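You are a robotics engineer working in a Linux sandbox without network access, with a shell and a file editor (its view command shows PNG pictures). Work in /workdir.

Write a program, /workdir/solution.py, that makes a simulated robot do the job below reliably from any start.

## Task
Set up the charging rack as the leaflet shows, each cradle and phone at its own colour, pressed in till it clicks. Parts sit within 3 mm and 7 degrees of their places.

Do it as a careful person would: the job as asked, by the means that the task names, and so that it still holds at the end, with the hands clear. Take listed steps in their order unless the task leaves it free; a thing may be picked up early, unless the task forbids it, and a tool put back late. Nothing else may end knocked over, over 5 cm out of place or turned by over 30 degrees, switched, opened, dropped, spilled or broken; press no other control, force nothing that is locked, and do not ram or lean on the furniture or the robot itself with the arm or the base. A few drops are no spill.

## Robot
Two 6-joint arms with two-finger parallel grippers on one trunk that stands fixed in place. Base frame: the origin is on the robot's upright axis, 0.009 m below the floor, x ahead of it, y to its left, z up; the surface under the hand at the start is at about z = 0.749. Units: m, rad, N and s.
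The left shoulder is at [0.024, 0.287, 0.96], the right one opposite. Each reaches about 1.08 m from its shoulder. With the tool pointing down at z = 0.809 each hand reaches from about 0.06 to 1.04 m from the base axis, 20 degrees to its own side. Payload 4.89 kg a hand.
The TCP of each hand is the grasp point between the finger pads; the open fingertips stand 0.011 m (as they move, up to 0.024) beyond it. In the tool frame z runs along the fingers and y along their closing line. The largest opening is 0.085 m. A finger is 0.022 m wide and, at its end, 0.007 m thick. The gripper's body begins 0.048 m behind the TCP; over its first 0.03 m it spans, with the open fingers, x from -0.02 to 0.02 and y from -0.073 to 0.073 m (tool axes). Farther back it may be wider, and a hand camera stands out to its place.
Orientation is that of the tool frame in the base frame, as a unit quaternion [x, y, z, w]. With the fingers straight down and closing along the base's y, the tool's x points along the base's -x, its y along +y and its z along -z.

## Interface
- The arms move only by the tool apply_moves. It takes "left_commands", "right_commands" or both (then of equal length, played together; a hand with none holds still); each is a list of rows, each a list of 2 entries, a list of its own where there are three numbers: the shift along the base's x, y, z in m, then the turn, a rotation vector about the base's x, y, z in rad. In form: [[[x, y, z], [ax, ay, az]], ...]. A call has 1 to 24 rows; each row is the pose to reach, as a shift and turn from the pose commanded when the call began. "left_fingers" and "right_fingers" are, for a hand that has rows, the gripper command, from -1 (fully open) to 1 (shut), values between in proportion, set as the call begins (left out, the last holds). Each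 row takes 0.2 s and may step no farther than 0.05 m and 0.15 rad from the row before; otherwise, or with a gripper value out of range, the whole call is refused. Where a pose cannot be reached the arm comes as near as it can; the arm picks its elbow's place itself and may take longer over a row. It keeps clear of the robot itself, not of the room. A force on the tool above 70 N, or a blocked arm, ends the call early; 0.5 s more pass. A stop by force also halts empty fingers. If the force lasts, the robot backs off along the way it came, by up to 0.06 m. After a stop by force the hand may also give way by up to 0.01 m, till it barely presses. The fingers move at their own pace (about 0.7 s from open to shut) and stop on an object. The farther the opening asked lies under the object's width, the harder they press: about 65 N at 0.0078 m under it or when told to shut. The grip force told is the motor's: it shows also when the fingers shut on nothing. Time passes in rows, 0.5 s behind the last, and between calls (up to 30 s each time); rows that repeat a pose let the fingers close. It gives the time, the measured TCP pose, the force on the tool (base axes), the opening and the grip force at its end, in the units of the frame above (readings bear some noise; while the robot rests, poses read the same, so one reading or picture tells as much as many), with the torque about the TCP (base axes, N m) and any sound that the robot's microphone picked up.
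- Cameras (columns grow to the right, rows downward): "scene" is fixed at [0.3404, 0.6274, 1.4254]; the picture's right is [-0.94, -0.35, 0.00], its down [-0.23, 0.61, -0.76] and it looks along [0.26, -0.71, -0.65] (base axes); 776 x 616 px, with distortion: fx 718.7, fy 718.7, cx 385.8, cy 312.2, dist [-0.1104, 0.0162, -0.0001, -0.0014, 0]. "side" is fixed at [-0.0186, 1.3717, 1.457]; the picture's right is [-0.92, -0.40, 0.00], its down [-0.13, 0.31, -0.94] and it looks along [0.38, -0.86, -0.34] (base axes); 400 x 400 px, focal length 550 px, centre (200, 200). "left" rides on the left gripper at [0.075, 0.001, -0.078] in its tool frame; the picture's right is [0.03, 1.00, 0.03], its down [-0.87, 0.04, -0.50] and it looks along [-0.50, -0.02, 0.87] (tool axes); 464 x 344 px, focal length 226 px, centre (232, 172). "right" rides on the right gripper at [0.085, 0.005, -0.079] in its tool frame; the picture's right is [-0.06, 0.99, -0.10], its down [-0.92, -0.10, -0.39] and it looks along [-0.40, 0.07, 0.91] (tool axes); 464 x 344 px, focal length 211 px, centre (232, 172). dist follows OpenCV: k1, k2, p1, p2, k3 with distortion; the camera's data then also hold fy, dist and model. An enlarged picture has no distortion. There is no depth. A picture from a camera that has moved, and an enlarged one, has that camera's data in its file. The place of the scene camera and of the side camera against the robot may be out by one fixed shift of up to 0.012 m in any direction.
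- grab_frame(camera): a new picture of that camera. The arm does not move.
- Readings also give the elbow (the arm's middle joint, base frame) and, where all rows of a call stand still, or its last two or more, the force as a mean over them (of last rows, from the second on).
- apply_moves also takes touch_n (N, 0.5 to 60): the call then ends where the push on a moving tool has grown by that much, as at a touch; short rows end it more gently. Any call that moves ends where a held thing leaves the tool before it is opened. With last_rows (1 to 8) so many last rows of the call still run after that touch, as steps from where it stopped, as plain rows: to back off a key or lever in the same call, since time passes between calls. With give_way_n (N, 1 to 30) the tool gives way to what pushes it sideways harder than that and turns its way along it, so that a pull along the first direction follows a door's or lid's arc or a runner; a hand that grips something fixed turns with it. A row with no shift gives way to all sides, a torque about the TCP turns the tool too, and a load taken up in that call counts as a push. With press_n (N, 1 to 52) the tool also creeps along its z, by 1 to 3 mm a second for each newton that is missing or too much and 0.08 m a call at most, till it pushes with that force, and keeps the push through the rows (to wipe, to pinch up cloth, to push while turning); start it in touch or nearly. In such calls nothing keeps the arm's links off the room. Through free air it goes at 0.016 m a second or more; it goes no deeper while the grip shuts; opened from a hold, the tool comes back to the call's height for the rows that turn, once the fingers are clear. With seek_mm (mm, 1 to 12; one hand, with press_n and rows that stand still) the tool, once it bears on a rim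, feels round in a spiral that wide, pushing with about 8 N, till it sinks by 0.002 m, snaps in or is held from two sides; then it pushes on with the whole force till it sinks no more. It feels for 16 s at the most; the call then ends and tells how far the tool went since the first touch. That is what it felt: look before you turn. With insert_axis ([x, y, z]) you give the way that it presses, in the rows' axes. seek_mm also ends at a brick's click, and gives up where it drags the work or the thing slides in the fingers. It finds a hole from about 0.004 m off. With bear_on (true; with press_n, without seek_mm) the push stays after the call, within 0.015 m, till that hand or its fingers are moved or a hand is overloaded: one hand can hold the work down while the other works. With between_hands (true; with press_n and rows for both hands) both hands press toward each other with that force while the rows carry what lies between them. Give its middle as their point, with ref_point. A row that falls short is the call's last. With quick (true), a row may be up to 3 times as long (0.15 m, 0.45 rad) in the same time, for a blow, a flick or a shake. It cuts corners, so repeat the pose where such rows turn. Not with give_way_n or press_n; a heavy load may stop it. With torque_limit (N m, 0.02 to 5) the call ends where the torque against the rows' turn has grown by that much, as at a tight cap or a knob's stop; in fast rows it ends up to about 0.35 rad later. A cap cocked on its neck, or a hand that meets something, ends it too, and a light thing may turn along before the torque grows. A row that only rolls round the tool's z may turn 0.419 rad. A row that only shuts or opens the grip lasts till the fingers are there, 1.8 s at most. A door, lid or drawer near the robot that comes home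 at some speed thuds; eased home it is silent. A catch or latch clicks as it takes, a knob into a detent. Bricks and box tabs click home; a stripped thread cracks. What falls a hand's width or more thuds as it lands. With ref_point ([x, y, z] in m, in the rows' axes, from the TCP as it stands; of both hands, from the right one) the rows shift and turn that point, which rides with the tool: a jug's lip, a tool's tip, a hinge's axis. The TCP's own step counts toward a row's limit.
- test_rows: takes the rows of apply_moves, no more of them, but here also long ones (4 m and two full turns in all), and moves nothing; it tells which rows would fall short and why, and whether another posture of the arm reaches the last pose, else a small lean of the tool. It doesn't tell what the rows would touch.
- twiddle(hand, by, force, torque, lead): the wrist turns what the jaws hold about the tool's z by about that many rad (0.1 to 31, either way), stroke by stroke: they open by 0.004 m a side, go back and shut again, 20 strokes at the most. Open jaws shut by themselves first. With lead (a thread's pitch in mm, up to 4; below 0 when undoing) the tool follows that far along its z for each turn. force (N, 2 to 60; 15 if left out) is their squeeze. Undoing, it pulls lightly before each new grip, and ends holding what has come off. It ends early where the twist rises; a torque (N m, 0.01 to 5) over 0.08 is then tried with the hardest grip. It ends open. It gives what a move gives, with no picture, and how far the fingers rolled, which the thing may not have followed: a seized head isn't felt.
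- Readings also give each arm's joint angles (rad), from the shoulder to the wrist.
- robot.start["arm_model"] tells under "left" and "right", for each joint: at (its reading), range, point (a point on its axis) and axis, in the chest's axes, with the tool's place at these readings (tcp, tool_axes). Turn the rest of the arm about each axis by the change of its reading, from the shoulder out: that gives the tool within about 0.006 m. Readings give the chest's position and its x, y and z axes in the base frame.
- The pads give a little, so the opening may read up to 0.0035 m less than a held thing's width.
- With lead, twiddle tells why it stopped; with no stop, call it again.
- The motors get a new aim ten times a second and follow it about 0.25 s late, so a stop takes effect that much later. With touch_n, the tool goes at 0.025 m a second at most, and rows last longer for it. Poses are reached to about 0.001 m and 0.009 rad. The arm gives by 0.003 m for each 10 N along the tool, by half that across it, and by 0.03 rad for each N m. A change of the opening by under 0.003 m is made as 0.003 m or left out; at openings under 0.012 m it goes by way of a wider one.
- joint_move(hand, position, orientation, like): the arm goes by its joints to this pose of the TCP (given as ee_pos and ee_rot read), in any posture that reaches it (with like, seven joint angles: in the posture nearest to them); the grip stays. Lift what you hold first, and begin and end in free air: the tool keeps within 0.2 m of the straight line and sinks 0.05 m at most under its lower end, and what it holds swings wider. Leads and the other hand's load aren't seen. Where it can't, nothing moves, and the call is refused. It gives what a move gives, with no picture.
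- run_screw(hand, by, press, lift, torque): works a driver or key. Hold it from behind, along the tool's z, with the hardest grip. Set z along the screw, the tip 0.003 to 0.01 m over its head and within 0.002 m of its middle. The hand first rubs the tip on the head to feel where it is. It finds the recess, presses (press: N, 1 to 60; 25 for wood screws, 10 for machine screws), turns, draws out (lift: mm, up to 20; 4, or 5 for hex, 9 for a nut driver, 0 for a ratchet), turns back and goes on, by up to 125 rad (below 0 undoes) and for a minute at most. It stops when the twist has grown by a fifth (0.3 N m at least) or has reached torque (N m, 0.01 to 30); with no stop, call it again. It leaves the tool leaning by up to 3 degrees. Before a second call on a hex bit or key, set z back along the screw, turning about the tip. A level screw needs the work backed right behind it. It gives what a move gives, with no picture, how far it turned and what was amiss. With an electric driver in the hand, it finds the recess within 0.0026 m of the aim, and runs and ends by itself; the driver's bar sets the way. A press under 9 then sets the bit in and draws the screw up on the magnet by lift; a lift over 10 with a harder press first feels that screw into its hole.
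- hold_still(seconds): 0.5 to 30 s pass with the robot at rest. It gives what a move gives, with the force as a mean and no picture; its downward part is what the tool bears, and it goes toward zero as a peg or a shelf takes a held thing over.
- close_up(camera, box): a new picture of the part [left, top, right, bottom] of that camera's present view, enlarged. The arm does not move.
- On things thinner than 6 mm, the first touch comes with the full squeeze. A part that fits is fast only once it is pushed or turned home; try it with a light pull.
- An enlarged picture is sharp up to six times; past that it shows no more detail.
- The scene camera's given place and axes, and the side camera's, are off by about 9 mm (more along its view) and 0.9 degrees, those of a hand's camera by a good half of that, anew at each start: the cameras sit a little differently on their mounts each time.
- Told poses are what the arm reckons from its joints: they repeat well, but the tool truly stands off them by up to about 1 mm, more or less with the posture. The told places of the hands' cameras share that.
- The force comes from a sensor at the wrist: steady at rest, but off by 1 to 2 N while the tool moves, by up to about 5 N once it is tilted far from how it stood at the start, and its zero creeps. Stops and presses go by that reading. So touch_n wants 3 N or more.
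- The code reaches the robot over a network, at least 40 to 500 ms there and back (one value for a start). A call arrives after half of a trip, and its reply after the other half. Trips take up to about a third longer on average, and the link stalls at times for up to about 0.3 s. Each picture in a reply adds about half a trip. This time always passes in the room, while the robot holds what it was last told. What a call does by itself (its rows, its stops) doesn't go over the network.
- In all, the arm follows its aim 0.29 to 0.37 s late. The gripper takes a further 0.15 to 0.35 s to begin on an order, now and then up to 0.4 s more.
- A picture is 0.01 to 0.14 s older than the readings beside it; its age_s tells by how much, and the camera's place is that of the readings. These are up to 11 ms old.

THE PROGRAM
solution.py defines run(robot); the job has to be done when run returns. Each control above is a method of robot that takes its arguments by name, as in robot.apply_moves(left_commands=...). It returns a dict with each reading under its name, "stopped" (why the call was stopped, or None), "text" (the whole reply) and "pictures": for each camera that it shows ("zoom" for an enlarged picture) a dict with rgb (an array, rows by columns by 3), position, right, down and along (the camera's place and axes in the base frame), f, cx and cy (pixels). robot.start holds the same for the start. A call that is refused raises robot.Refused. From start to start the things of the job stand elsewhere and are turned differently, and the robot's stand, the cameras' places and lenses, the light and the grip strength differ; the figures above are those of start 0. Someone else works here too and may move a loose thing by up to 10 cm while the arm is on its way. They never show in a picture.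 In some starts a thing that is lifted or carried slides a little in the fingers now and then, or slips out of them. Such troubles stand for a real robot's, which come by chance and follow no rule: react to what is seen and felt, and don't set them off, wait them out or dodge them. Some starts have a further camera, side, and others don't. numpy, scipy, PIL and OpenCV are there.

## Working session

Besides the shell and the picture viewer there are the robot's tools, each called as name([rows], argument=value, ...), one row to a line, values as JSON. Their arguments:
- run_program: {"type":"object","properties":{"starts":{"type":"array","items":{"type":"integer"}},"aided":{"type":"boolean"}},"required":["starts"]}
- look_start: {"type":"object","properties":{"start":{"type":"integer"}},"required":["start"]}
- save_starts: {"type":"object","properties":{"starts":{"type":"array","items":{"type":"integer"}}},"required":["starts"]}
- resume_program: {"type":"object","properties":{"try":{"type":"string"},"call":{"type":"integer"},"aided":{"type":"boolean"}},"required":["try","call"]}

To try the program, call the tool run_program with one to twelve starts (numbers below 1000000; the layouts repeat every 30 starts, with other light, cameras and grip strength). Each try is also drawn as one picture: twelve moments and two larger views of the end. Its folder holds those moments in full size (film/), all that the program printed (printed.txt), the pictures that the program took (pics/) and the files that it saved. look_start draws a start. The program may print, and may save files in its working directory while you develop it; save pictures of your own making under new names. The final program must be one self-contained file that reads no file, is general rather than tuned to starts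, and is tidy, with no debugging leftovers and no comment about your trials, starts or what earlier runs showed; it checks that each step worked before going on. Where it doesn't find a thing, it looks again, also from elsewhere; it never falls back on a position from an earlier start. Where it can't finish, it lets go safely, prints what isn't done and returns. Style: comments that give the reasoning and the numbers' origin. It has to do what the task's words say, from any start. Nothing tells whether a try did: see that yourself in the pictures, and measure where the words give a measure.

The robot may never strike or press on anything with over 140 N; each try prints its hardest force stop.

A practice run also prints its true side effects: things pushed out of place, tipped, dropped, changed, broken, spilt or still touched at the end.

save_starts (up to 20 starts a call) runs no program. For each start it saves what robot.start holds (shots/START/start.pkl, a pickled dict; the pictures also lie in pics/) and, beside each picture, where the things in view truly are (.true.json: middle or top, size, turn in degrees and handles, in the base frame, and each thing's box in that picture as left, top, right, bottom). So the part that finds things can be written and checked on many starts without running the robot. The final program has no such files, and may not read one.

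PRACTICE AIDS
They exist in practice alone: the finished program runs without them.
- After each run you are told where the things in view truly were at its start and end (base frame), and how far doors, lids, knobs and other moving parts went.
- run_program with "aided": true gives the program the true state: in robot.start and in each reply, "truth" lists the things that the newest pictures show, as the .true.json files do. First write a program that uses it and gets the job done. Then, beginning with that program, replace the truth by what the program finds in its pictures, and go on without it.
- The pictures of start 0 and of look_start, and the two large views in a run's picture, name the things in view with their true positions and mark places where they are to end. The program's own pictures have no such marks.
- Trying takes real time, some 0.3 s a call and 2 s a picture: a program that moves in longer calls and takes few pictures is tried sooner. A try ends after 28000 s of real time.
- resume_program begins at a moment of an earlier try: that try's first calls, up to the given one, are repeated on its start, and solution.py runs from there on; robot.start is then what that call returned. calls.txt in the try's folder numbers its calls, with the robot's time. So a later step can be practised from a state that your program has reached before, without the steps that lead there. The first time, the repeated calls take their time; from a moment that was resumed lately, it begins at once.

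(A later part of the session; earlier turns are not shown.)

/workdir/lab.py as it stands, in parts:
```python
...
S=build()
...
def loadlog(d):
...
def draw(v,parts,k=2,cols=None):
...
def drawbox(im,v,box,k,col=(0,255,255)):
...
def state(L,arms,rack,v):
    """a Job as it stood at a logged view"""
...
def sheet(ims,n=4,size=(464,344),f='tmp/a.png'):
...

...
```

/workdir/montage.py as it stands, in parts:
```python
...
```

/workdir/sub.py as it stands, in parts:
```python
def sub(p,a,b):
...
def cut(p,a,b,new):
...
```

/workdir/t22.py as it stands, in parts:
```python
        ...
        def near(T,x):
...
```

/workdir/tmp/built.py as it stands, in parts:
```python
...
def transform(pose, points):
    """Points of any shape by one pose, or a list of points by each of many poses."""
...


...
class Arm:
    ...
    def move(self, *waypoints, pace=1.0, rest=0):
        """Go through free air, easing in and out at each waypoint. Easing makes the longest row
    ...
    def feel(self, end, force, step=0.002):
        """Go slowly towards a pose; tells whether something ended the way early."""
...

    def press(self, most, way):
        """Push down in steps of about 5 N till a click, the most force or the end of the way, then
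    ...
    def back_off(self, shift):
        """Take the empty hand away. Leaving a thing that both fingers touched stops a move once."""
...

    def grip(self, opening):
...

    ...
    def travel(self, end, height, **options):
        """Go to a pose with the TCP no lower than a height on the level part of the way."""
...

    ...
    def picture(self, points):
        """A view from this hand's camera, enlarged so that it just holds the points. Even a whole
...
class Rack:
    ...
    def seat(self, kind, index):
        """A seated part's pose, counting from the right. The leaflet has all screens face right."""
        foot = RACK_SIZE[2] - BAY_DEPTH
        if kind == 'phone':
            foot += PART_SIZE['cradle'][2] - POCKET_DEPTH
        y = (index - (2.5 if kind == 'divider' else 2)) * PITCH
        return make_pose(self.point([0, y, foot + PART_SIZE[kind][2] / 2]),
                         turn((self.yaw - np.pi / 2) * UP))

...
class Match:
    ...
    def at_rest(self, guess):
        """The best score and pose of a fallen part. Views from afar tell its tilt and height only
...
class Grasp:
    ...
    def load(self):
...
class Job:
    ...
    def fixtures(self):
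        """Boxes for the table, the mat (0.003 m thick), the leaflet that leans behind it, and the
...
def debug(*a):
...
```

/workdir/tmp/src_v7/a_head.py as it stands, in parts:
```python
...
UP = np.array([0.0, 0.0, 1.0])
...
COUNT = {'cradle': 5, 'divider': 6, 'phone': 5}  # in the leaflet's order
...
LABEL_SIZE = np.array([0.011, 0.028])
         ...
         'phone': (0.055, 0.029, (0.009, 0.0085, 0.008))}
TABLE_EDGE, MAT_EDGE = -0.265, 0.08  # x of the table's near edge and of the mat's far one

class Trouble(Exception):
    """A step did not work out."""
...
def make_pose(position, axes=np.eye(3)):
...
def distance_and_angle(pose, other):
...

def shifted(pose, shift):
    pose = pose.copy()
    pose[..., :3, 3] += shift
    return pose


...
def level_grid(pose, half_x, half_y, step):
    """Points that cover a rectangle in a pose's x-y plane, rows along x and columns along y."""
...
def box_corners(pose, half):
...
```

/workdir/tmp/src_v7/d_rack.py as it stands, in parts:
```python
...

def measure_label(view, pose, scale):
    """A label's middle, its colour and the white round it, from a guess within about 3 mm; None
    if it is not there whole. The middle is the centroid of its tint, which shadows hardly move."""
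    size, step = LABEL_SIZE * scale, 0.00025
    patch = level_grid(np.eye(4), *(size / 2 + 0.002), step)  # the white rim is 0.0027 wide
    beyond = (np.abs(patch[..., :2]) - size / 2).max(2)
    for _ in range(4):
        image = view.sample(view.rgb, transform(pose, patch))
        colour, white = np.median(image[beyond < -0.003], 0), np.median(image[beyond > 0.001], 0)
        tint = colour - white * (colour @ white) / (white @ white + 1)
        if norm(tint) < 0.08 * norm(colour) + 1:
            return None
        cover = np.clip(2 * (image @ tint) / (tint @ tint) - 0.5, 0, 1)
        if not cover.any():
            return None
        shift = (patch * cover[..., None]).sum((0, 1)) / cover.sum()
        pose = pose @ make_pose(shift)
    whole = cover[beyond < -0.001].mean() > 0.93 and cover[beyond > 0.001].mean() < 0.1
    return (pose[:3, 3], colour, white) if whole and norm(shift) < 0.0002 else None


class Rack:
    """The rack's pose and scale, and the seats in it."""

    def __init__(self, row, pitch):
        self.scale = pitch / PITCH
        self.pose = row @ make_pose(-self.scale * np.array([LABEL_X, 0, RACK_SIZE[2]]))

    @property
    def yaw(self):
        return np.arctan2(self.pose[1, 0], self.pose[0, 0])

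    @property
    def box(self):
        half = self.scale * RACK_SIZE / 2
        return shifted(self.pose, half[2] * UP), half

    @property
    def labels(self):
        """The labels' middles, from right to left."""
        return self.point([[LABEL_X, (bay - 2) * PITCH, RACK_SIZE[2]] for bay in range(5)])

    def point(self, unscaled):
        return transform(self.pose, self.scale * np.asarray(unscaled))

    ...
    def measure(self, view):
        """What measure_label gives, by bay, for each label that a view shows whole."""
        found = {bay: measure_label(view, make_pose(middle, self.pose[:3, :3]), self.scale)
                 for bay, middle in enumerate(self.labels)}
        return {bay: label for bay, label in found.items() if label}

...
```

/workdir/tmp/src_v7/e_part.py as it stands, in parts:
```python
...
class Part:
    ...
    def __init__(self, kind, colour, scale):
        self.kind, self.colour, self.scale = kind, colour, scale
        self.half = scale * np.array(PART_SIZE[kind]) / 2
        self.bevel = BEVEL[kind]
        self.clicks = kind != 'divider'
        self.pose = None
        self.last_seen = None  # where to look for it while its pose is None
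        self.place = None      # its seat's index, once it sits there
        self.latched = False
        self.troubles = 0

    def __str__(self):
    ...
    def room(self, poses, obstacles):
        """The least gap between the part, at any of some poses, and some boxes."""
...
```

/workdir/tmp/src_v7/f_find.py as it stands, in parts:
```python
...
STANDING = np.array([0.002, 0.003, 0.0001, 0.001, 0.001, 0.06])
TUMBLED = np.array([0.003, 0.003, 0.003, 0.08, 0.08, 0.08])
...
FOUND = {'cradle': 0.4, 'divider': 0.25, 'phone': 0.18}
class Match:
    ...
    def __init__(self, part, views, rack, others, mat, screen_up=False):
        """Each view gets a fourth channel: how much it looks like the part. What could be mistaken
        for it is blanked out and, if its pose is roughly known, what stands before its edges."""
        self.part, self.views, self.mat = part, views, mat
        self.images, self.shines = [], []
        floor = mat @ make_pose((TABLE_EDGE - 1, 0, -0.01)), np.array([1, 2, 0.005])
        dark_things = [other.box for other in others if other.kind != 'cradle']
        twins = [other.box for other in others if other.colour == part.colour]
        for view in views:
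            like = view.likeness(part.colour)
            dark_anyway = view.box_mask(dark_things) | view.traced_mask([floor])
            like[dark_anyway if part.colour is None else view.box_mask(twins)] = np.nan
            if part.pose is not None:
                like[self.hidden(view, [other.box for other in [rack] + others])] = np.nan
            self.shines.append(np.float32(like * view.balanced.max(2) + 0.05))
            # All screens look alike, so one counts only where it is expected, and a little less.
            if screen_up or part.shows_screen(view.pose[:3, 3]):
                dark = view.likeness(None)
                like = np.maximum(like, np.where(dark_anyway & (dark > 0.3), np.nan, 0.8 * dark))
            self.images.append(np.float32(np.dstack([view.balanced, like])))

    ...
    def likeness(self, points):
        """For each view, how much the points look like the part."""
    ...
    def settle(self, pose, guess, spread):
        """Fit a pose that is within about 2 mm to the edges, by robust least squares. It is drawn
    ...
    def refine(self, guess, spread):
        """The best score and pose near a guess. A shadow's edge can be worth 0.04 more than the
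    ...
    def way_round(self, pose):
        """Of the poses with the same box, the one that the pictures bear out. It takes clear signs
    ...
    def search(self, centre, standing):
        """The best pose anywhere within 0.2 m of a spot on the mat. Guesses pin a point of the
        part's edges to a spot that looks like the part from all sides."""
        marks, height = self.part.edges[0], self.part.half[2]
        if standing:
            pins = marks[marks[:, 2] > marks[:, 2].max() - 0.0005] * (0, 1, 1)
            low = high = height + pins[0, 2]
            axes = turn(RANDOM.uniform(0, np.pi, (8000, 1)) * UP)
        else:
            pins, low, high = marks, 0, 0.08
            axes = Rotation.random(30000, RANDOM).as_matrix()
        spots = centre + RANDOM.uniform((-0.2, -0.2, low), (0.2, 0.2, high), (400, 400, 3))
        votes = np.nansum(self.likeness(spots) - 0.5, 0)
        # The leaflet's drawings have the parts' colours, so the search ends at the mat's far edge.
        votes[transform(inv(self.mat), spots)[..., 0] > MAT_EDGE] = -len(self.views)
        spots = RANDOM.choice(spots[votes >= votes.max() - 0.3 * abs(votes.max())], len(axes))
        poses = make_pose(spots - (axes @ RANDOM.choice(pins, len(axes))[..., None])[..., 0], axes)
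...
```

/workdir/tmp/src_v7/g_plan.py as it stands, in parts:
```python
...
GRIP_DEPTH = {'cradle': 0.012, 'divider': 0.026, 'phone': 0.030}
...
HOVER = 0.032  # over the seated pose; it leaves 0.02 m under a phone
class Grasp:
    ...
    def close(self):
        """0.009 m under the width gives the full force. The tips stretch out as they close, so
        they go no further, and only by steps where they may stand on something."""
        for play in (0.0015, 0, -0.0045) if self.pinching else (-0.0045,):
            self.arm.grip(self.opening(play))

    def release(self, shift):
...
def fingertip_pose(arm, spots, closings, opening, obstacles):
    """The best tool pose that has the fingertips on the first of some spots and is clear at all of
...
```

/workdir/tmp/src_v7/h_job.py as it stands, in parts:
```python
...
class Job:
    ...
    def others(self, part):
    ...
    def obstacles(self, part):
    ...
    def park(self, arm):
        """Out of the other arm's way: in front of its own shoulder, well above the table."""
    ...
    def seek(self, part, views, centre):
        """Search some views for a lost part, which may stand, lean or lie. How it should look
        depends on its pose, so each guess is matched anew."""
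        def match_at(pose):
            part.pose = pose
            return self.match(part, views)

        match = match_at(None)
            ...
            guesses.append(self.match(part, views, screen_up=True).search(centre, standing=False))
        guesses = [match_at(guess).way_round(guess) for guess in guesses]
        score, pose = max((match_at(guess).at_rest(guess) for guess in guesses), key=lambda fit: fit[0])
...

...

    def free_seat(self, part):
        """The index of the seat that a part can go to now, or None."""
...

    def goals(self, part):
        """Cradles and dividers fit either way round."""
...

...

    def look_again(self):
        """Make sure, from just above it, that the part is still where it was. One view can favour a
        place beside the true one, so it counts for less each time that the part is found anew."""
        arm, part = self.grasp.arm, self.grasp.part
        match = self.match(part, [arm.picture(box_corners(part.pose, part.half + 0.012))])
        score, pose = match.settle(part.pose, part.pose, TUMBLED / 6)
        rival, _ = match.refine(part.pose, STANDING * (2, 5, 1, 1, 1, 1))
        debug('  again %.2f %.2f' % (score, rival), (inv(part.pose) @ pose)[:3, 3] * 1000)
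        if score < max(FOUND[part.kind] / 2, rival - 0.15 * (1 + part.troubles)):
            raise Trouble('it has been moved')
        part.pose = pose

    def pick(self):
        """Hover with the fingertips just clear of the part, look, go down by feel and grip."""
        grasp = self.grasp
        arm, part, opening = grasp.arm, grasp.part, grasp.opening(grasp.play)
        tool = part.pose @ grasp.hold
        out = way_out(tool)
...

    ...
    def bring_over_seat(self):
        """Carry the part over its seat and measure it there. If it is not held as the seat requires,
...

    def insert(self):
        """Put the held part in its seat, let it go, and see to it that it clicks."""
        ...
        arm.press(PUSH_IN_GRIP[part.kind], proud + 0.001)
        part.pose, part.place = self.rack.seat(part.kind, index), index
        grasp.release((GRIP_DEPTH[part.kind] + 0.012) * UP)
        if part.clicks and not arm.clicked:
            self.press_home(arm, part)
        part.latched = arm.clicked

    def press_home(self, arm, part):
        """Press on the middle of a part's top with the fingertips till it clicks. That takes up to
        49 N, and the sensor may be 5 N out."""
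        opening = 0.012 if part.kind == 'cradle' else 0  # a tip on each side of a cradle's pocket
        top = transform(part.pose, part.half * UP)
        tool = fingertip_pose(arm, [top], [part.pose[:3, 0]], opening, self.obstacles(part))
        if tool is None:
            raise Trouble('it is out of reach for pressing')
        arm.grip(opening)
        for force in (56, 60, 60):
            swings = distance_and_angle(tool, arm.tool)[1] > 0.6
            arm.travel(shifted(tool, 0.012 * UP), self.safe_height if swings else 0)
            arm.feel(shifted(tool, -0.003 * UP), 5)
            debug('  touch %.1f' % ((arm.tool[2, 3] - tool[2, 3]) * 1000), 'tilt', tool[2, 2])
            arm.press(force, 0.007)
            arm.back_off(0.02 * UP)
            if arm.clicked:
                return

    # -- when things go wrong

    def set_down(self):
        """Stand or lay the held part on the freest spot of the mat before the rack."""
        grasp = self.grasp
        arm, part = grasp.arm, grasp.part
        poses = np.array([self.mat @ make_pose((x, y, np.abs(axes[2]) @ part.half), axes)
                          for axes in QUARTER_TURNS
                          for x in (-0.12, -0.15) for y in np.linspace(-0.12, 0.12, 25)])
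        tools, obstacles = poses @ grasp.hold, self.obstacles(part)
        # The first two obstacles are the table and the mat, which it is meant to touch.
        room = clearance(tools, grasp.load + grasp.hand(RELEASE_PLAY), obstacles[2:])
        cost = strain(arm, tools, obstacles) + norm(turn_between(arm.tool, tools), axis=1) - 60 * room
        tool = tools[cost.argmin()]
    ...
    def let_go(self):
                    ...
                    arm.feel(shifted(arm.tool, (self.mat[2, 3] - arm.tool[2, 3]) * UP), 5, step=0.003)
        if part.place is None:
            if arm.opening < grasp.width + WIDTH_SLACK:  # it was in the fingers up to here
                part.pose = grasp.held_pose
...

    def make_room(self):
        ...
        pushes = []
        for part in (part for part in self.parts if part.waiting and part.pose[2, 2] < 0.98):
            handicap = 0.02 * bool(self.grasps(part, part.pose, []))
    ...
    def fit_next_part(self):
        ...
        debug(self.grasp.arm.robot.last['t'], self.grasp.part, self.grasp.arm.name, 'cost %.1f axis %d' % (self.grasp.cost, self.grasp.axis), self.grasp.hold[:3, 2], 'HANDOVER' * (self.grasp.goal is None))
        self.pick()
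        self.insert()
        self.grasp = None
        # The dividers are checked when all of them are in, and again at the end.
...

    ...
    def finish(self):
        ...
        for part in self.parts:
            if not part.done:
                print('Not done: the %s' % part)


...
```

View /workdir/tmp/a.png

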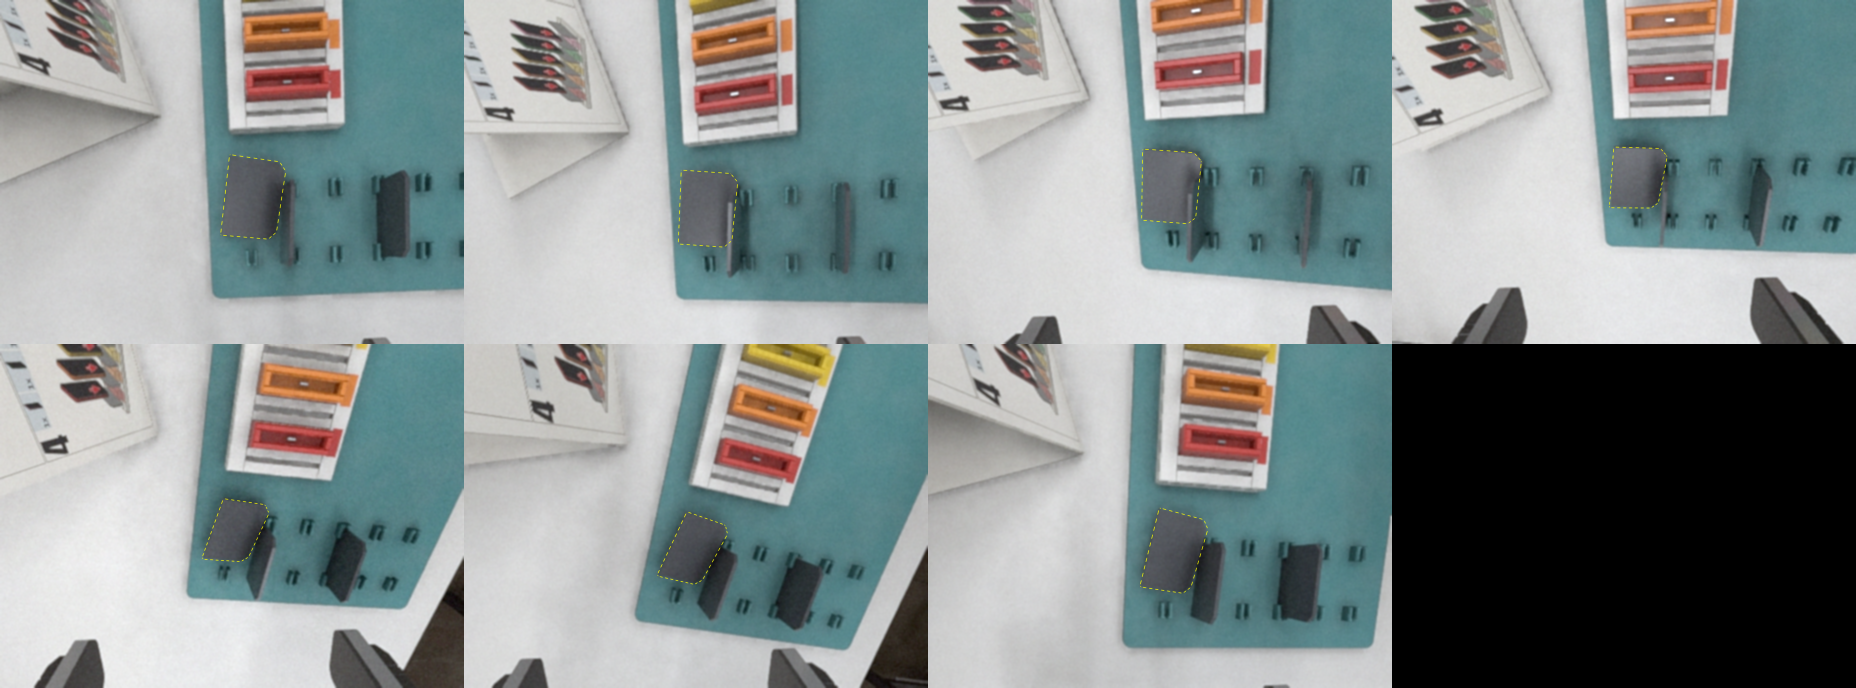

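```bash
cd /workdir && cat > t43.py <<'EOF'
from lab import *
L,arms,views,rack=loadlog('runs/025_start154')
ims=[]
V=[v for v in views if v.reading['t']>1465 and v.tag=='look_round/survey']
j=state(L,arms,rack,V[0])
print([np.round(S.transform(np.linalg.inv(j.mat),v.extra['centre']),2) for v in V[::7]])
for v in V[28:35]+V[21:22]:
    im=draw(v,[]); drawbox(im,v,j.fixtures[2],2); ims.append(im)
sheet(ims,4)
EOF
python3 t43.py
```

```text
[array([ 0.02, -0.1 ,  0.04]), array([-0.16,  0.  ,  0.04]), array([-0.08,  0.23,  0.04]), array([-0.08, -0.23,  0.04]), array([ 0.05, -0.  ,  0.04]), array([0.  , 0.  , 0.04])]
```

View /workdir/tmp/a.png

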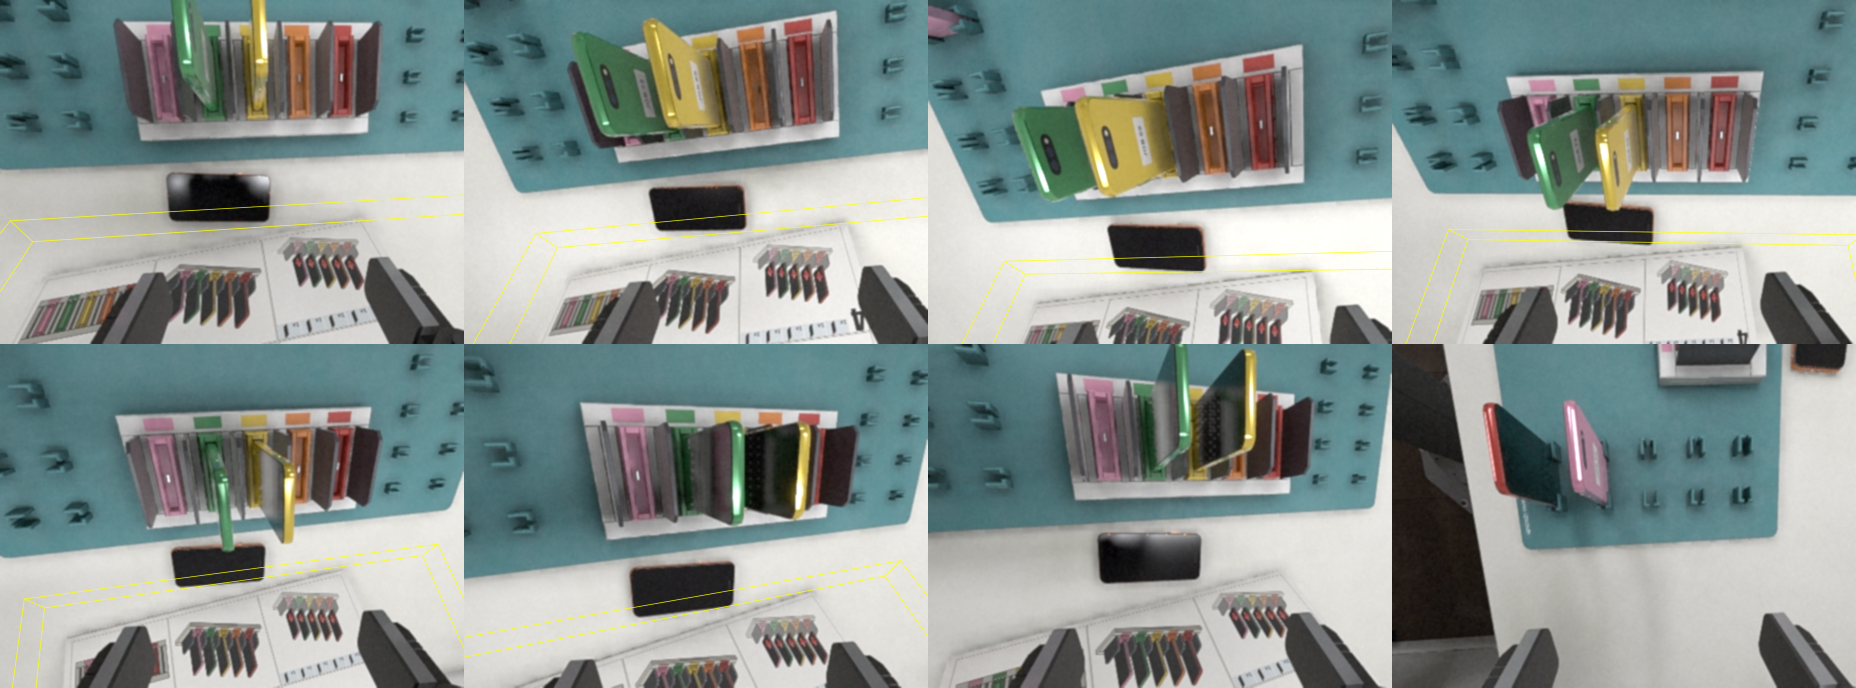

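```bash
cd /workdir && cat > t46.py <<'EOF'
import pickle,glob,numpy as np
for d in sorted(glob.glob('runs/01[2-9]_*')+glob.glob('runs/025_*')):
    try: L=pickle.load(open(d+'/log.pkl','rb'))
    except Exception: continue
    last={}
    for i,(n,kw,r) in enumerate(L['calls']):
        if n!='apply_moves': continue
        h='left' if 'left_commands' in kw else 'right'
        if h+'_fingers' in kw: last[h]=(r,r[h+'_finger_force']>15 and r[h+'_width']>0.002)
        if r['stopped'] and 'left the tool' in r['stopped'] and h in last and last[h][1] and h+'_fingers' not in kw:
            g=last[h][0]; dd=(np.array(r[h+'_ee_pos'])-g[h+'_ee_pos'])*1000
            print(d[5:],'t %.0f'%r['t'],'after %.1fs'%(r['t']-g['t']),'w %.0f'%(g[h+'_width']*1000),'up %.0f aside %.0f'%(dd[2],np.hypot(*dd[:2]))); last[h]=(r,False)
EOF
python3 t46.py
```

```text
013_start12 t 542 after 1.8s w 4 up 59 aside 4
013_start12 t 959 after 5.2s w 60 up 35 aside 67
014_start35 t 562 after 1.7s w 4 up 89 aside 5
014_start40 t 247 after 2.5s w 23 up 43 aside 185
014_start40 t 523 after 1.7s w 4 up 88 aside 1
015_start62 t 554 after 2.0s w 4 up 88 aside 18
015_start62 t 614 after 2.2s w 4 up 89 aside 35
015_start62 t 1557 after 23.7s w 4 up -4 aside 4
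015_start65 t 1843 after 1.5s w 4 up 40 aside 1
015_start65 t 3074 after 1.4s w 4 up 35 aside 0
015_start65 t 3467 after 1.5s w 4 up 63 aside 1
015_start65 t 3558 after 1.8s w 4 up 63 aside 30
015_start66 t 1135 after 1.9s w 8 up 116 aside 0
015_start67 t 860 after 1.9s w 8 up 133 aside 0
015_start67 t 1010 after 1.7s w 8 up 98 aside 0
015_start71 t 724 after 3.4s w 4 up 94 aside 197
015_start71 t 782 after 3.0s w 4 up 58 aside 65
018_start93 t 223 after 1.8s w 23 up 43 aside 52
018_start94 t 197 after 2.0s w 23 up 44 aside 96
018_start94 t 328 after 1.5s w 23 up 43 aside 37
018_start94 t 537 after 1.9s w 4 up 89 aside 9
018_start94 t 769 after 1.9s w 76 up 102 aside 0
018_start94 t 1137 after 2.0s w 8 up 133 aside 0
018_start94 t 1197 after 2.3s w 61 up 155 aside 3
018_start99 t 545 after 1.8s w 4 up 88 aside 16
018_start99 t 825 after 20.7s w 57 up 190 aside 300
019_start134 t 235 after 2.0s w 22 up 42 aside 50
019_start134 t 447 after 3.1s w 22 up 44 aside 172
019_start134 t 703 after 3.0s w 22 up 59 aside 167
019_start134 t 1435 after 45.1s w 56 up 175 aside 212
019_start62 t 1182 after 1.9s w 9 up 109 aside 0
019_start62 t 1233 after 2.0s w 9 up 135 aside 0
019_start76 t 1427 after 2.3s w 8 up 125 aside 1
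025_start150 t 354 after 2.7s w 23 up 59 aside 136
025_start167 t 482 after 18.8s w 23 up -12 aside 9
025_start167 t 891 after 1.5s w 4 up 59 aside 5
025_start167 t 1050 after 35.3s w 77 up 172 aside 277
```

```bash
cd /workdir && cut -c1-130 runs/025_start167/debug.txt | sed 's/ from the right//' | grep -v "merit $\|stock\|review.*None\|UNTRACKED\|pressed\|proud\|again\|short" | awk '/^[0-9].* phone/{p=1} p{print}' | head -70;  cat > t43.py <<'EOF'
from lab import *
L,arms,views,rack=loadlog('runs/025_start167')
V=[v for v in views if v.reading['t']>1250 and v.tag=='look_round/survey']
print([(v.reading['t'],v.extra['centre']) for v in V[::7]])
V=[v for v in V if np.linalg.norm(v.extra['centre'][:2]-v.extra['rack'][:2,3])<0.01]
sheet([draw(v,[]) for v in V[:7:2]+V[-7::2]],4)
EOF
python3 t43.py
```

```text
1255.2 phone for bay 2 right cost 0.1 axis 0 [-0.  -0.3 -1. ] 
  held 0.73 [ 0.1  0.2 -4.7] [-1.4 -0.  -0. ]
1310.3 phone for bay 4 right cost 0.1 axis 0 [ 0.  0. -1.] 
  held 0.80 [-0.1  0.6 -0.3] [0.3 0.1 0. ]
1352.6 phone for bay 5 right cost -0.4 axis 0 [ 0.  0. -1.] 
  INDUCED 15 28
   HEARD 1374.1 thud
  TROUBLE induced: the held thing left the tool
  search phone for bay 5 0.79 [811.9 -15.3 778.8] [-94.4   1.2 -33. ]
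  search divider 0.36 [697.1 -11.8 792.1] [ 98.3 -18.6   0.1]
  review divider 2 0.25 4.0 4.0
  review divider 3 0.00 0.0 0.0
  review divider 1 0.29 1.5 0.7
  review divider 0 0.52 0.8 1.0
  review divider 4 0.30 1.7 4.4
  search divider 0.11 [703.1 -73.1 779.7] False
  search divider 0.13 [706.  -81.9 782.3] False
  search divider 0.18 [652.  -44.5 782.4] False
  search divider 0.17 [724.7  83.5 766. ] False
  search divider 0.08 [ 695.5 -151.   782.3] False
  search divider 0.23 [720.2  40.8 782.3] False
1585.6 phone for bay 1 right cost -0.3 axis 0 [ 0.  0. -1.] 
  held 0.54 [-0.1  0.6 -5.2] [ 0.5  0.1 -0. ]
1633.2 phone for bay 5 right cost 1.8 axis 1 [1.  0.  0.3] HANDOVER
  TROUBLE it has been moved
  search phone for bay 5 0.85 [813.2 -13.9 779.6] [-93.8   0.4 -34.7]
  search divider 0.07 [729.2 -20.  791.9] False
  search divider 0.07 [730.2 -11.7 792. ] False
  review divider 2 0.27 3.7 5.3
  review divider 1 0.13 1.5 1.9
  review divider 0 0.30 1.2 1.5
  review divider 4 0.28 1.2 3.8
  search divider 0.46 [699.1 -12.  791.1] [-100.     1.6    0.6]
  search divider 0.26 [711.2 -45.8 793.3] [-15.8  -0.3  98.7]
  search divider 0.20 [722.4  57.5 782.4] False
1710.8 phone for bay 5 right cost 2.6 axis 1 [1.  0.  0.3] HANDOVER
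  held 0.57 [5.4 0.1 1.2] [-0.5  0.2  0.4]
  held 0.61 [ 0.1  0.7 -1.3] [0.3 0.  0. ]
real 1649.8297698497772
[(1397.3, array([0.722, 0.051, 0.793])), (1435.8, array([ 0.714, -0.021,  0.793])), (1468.6, array([0.717, 0.003, 0.793])), (1494.1, array([0.557, 0.001, 0.793])), (1518.7, array([0.67 , 0.217, 0.793])), (1547.7, array([ 0.61 , -0.237,  0.793])), (1572.9, array([ 0.764, -0.026,  0.793])), (1658.7, array([ 0.813, -0.014,  0.793])), (1698.3, array([ 0.715, -0.02 ,  0.793]))]
```

View /workdir/tmp/a.png

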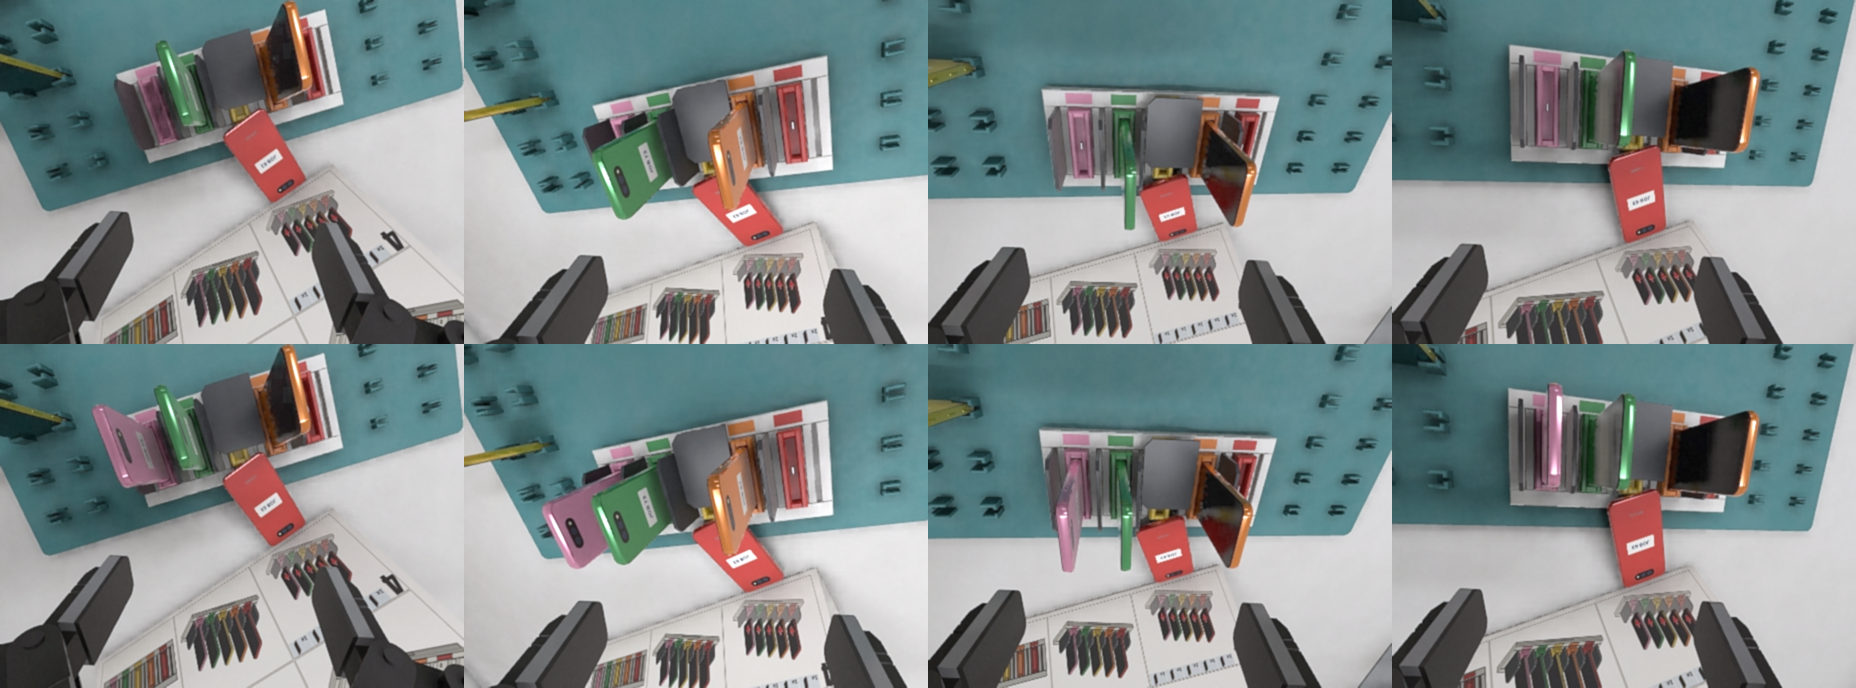

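```bash
cd /workdir && python3 - <<'EOF'
from sub import *
# search zone
sub('a_head.py',"TABLE_EDGE, MAT_EDGE = -0.265, 0.08  # x of the table's near edge and of the mat's far one","TABLE_EDGE, LEAFLET_EDGE = -0.265, 0.12  # x of the table's near edge, and the least of the leaflet")
sub('f_find.py',"""so the search ends at the mat's far edge.
        votes[transform(inv(self.mat), spots)[..., 0] > MAT_EDGE]""","""so the search ends before it.
        votes[transform(inv(self.mat), spots)[..., 0] > LEAFLET_EDGE]""")
# the label of the part's colour
sub('f_find.py',"""        for view in views:
            like = view.likeness(part.colour)""","""        if part.colour is not None:
            twins.append(rack.label_box(part.colour))
        for view in views:
            like = view.likeness(part.colour)""")
sub('d_rack.py',"    def point(self, unscaled):","""    def label_box(self, bay):
        return make_pose(self.labels[bay], self.pose[:3, :3]), self.scale * np.append(LABEL_SIZE, 0) / 2

    def point(self, unscaled):""")
sub('d_rack.py',"""        found = {bay: measure_label(view, make_pose(middle, self.pose[:3, :3]), self.scale)
                 for bay, middle in enumerate(self.labels)}""","""        found = {bay: measure_label(view, *self.label_box(bay)) for bay in range(5)}""")
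sub('d_rack.py',"def measure_label(view, pose, scale):","def measure_label(view, pose, half):")
sub('d_rack.py',"""    size, step = LABEL_SIZE * scale, 0.00025
    patch = level_grid(np.eye(4), *(size / 2 + 0.002), step)  # the white rim is 0.0027 wide
    beyond = (np.abs(patch[..., :2]) - size / 2).max(2)""","""    patch = level_grid(np.eye(4), *(half[:2] + 0.002), 0.00025)  # the white rim is 0.0027 wide
    beyond = (np.abs(patch) - half)[..., :2].max(2)""")
# seats as guesses
sub('h_job.py','''        guesses = [match_at(guess).way_round(guess) for guess in guesses]''','''        seats = np.array([self.rack.seat(part.kind, index) for index in self.empty_seats(part)])
        guesses.append(seats[match.score(seats).argmax()])
        guesses = [match_at(guess).way_round(guess) for guess in guesses]''')
sub('h_job.py','''"""Search some views for a lost part, which may stand, lean or lie. How it should look
        depends on its pose, so each guess is matched anew."""''','''"""Search some views for a lost part, which may stand, lean, lie or have fallen into its
        seat. How it should look depends on its pose, so each guess is matched anew."""''')
cut('h_job.py','    def free_seat(self','    def goals(self','''    def empty_seats(self, part):
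        taken = [other.place for other in self.parts if other.kind == part.kind]
        return [index for index in range(COUNT[part.kind])
                if index not in taken and part.colour in (index, None)]

    def free_seat(self, part):
        """The index of the seat that a part can go to now, or None."""
        cradles = [other.place for other in self.parts if other.kind == 'cradle']
        if part.kind == 'phone' and part.colour not in cradles:
            return None
        loose = [other.box for other in self.others(part) if other.place is None]
        for index in self.empty_seats(part):
            seat = self.rack.seat(part.kind, index)
            if part.room([seat, shifted(seat, HOVER * UP)], loose) > 0.002:
                return index
        return None

''')
# look again
cut('h_job.py','    def look_again(self):','        part.pose = pose\n\n    def pick','''    def look_again(self):
        """Make sure, from just above it, that the part is still where it was; a fallen one may also
        have settled. One view can favour a place beside the true one, so each doubt that a new
        survey does not clear up makes it count for less."""
        arm, part = self.grasp.arm, self.grasp.part
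        match = self.match(part, [arm.picture(box_corners(part.pose, part.half + 0.012))])
        score, pose = match.settle(part.pose, part.pose, TUMBLED / 6)
        rival, _ = match.refine(part.pose, TUMBLED if part.fallen else STANDING * (2, 5, 1, 1, 1, 1))
        debug('  again %.2f %.2f' % (score, rival), (inv(part.pose) @ pose)[:3, 3] * 1000)
        part.doubts += 1
        if score < max(FOUND[part.kind] / 2, rival - 0.15 * part.doubts):
            raise Trouble('it has been moved')
''')
sub('h_job.py','        part.pose = pose\n\n    def pick','        part.pose, part.doubts = pose, 0\n\n    def pick')
sub('e_part.py','        self.troubles = 0\n','        self.troubles = self.doubts = 0\n')
sub('e_part.py','''    @property
    def waiting(self):''','''    @property
    def fallen(self):
        return self.pose[2, 2] < 0.99

    @property
    def waiting(self):''')
sub('h_job.py','if part.waiting and part.pose[2, 2] < 0.98','if part.waiting and part.fallen')
# lighter pinch
cut('g_plan.py','        """0.009 m under the width gives','            self.arm.grip(self.opening(play))','''        """0.009 m under the width gives the full force. A pinched plate could shoot out under
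        that, so it gets about half, and by steps, as the tips stretch out towards the mat."""
        for play in (0.0015, 0, -0.0016) if self.pinching else (-0.0045,):
''')
# pressing as a step of its own
cut('h_job.py','    def insert(self):','        grasp = self.grasp\n        arm, part = grasp.arm, grasp.part\n        for offset','''    def insert(self, index):
        """Put the held part in its seat and let it go."""
        self.bring_over_seat()
''')
cut('h_job.py','        part.pose, part.place = self.rack.seat(part.kind, index), index\n        grasp.release','    # -- when things go wrong','''        grasp.release((GRIP_DEPTH[part.kind] + 0.012) * UP)

    def press_home(self, force):
        """Press on the middle of a part's top with the fingertips, up to a force or a click."""
        arm, part = self.grasp.arm, self.grasp.part
        opening = 0.012 if part.kind == 'cradle' else 0  # a tip on each side of a cradle's pocket
        top = transform(part.pose, part.half * UP)
        tool = fingertip_pose(arm, [top], [part.pose[:3, 0]], opening, self.obstacles(part))
        if tool is None:
            raise Trouble('it is out of reach for pressing')
        arm.grip(opening)
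        if is_near(tool, arm.tool, 0.05, 0.6):
            arm.move(shifted(tool, 0.012 * UP))
        else:
            self.park(arm.partner)
            arm.travel(shifted(tool, 0.012 * UP), self.safe_height)
        arm.feel(shifted(tool, -0.003 * UP), 5)
        debug('  touch %.1f' % ((arm.tool[2, 3] - tool[2, 3]) * 1000), 'tilt', tool[2, 2])
        arm.press(force, 0.007)
        arm.back_off(0.02 * UP)

    def fit(self):
        """Bring the chosen part to its seat, unless it fell into it, and see to it that it clicks.
        That takes up to 49 N, and the sensor may be 5 N out."""
        part = self.grasp.part
        index = self.free_seat(part)
        self.grasp.arm.sounds.clear()
        if not any(is_near(part.pose, goal, 0.003, 0.06) for goal in self.goals(part)):
            self.pick()
            self.insert(index)
        part.pose, part.place = self.rack.seat(part.kind, index), index
        for force in (56, 60, 60):
            if part.clicks and not self.grasp.arm.clicked:
                self.press_home(force)
        part.latched = self.grasp.arm.clicked

''')
sub('h_job.py','        self.pick()\n        self.insert()\n        self.grasp = None','        self.fit()\n        self.grasp = None')
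sub('h_job.py','        if part.place is None:\n            if arm.opening <','        if not part.done:\n            if arm.opening <')
EOF
grep -n "distance_and_angle" src/*.py
```

```text
src/a_head.py:96:def distance_and_angle(pose, other):
src/b_arm.py:167:        distance, angle = distance_and_angle(self.tool, end)
src/f_find.py:119:        jump = distance_and_angle(near[1], far[1])[0] > 0.003
src/h_job.py:181:        distance, angle = distance_and_angle(pose, part.pose)
src/h_job.py:366:        debug('  merit', 'FLIPPED' if distance_and_angle(pose, part.pose)[1] > 1 else '')
src/h_job.py:462:        return distance_and_angle(grasp.held_pose, grasp.goal)[1] < 0.35
```

```bash
cd /workdir && python3 - <<'EOF'
from sub import *
sub('a_head.py','def shifted(pose, shift):','''def is_near(pose, other, distance=np.inf, angle=np.inf):
    return np.less(distance_and_angle(pose, other), (distance, angle)).all()


def shifted(pose, shift):''')
sub('f_find.py','jump = distance_and_angle(near[1], far[1])[0] > 0.003','jump = not is_near(near[1], far[1], 0.003)')
sub('h_job.py','return distance_and_angle(grasp.held_pose, grasp.goal)[1] < 0.35','return is_near(grasp.held_pose, grasp.goal, angle=0.35)')
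EOF
export OMP_NUM_THREADS=1; python3 t41.py cradle '025_start15[34]' | head -30; python3 t41.py phone '025_start154'; python3 t41.py divider '025_start167'
```

```text
025_start153  224 0.00 off   1 tilt   0 6s
025_start153  248 0.12 off 183 tilt   0 6s
025_start153  278 0.00 off 330 tilt   0 6s
025_start153  315 0.00 off 156 tilt   0 6s
025_start153  346 0.03 off 105 tilt   0 6s
025_start153  453 0.95 off  91 tilt   0 | tilt   0 screen -0.0 err 0.6 6s
025_start153  453 0.00 off 284 tilt   0 6s
025_start153  804 0.28 off 151 tilt   0 6s
025_start153  832 0.32 off  92 tilt   0 6s
025_start153 1145 0.26 off  92 tilt   0 6s
025_start153 1312 0.11 off 148 tilt   0 6s
025_start153 1351 0.28 off  93 tilt   0 6s
025_start154  466 0.00 off   1 tilt   0 6s
025_start154  497 0.21 off 183 tilt   0 5s
025_start154  532 0.00 off 329 tilt   0 5s
025_start154  574 0.00 off 157 tilt   0 6s
025_start154  613 0.09 off 104 tilt   0 6s
025_start154  884 0.00 off 245 tilt   0 6s
025_start154  926 0.29 off  91 tilt   0 6s
025_start154 1296 0.27 off  91 tilt   0 6s
025_start154 1486 0.04 off  27 tilt   0 6s
025_start154 1527 0.21 off 183 tilt   0 6s
025_start154 1574 0.00 off 329 tilt   0 6s
025_start154 1622 0.16 off 157 tilt   0 6s
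025_start154 1667 0.04 off 104 tilt   0 6s
025_start154 1707 0.07 off  91 tilt   0 6s
025_start154 1486 0.68 off 114 tilt  90 | tilt  90 screen +1.0 err 5.8 13s
025_start154 1527 0.01 off 289 tilt  90 13s
025_start154 1574 0.04 off 345 tilt  90 14s
025_start154 1622 0.22 off 269 tilt  90 | tilt  90 screen +1.0 err 5.9 14s
025_start154 1667 0.67 off  92 tilt  90 | tilt  90 screen +1.0 err 5.7 13s
025_start154 1707 0.70 off 136 tilt  90 | tilt  90 screen +1.0 err 5.7 13s
025_start167  652 0.72 off  43 tilt  91 | tilt  91 screen -0.8 err 0.8 6s
025_start167  913 0.47 off  19 tilt 105 | tilt 104 screen +1.0 err 2.1 6s
025_start167 1072 0.10 off 173 tilt   0 6s
025_start167 1091 0.12 off 160 tilt   0 6s
025_start167 1116 0.25 off 219 tilt   0 | tilt   3 screen -0.0 err 104.5 6s
025_start167 1146 0.07 off 137 tilt   0 6s
025_start167 1173 0.16 off  54 tilt   0 6s
025_start167 1194 0.17 off  23 tilt   0 5s
025_start167 1397 0.30 off  67 tilt  90 | tilt  98 screen +1.0 err 3.6 5s
025_start167 1469 0.15 off  24 tilt  90 5s
025_start167 1494 0.18 off 142 tilt  90 5s
025_start167 1519 0.24 off 177 tilt   0 5s
025_start167 1548 0.08 off 137 tilt   0 5s
025_start167 1573 0.23 off  56 tilt   7 5s
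025_start167 1659 0.11 off 107 tilt   7 5s
025_start167 1698 0.36 off  18 tilt  90 | tilt  84 screen +1.0 err 2.3 6s
025_start167 1698 0.27 off  69 tilt   0 | tilt   0 screen -0.0 err 13.8 5s
```

```bash
cd /workdir && cat > t43.py <<'EOF'
from lab import *
L,arms,views,rack=loadlog('runs/025_start153')
V=[v for v in views if v.tag=='look_round/survey'][:7]
j=state(L,arms,rack,V[0]); p=j.parts[0]; p.pose=j.rack.seat('cradle',0)
m=j.match(p,V); print(m.score(p.pose[None]),m.settle(p.pose,p.pose,S.TUMBLED)[0],m.refine(p.pose,S.TUMBLED),m.at_rest(p.pose),m.way_round(p.pose))
def lk(i): x=m.images[i][...,3]; return np.uint8(np.where(np.isnan(x)[...,None],(120,0,0),255*np.nan_to_num(x)[...,None]))
sheet([draw(v,[p]) for v in V[::2]]+[lk(i) for i in (0,2,4,6)],4)
EOF
python3 t43.py
```

```text
[0.] 0.003408736785310905 (np.float64(0.003408736785310905), array([[-0.219,  0.976, -0.004,  0.763],
       [-0.976, -0.219,  0.013, -0.325],
       [ 0.012,  0.007,  1.   ,  0.781],
       [ 0.   ,  0.   ,  0.   ,  1.   ]])) (np.float64(0.0), array([[-0.219,  0.976,  0.   ,  0.763],
       [-0.976, -0.219, -0.   , -0.325],
       [-0.   ,  0.   ,  1.   ,  0.767],
       [ 0.   ,  0.   ,  0.   ,  1.   ]])) [[-0.209  0.978  0.     0.76 ]
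 [-0.978 -0.209  0.    -0.327]
 [ 0.     0.     1.     0.778]
 [ 0.     0.     0.     1.   ]]
```

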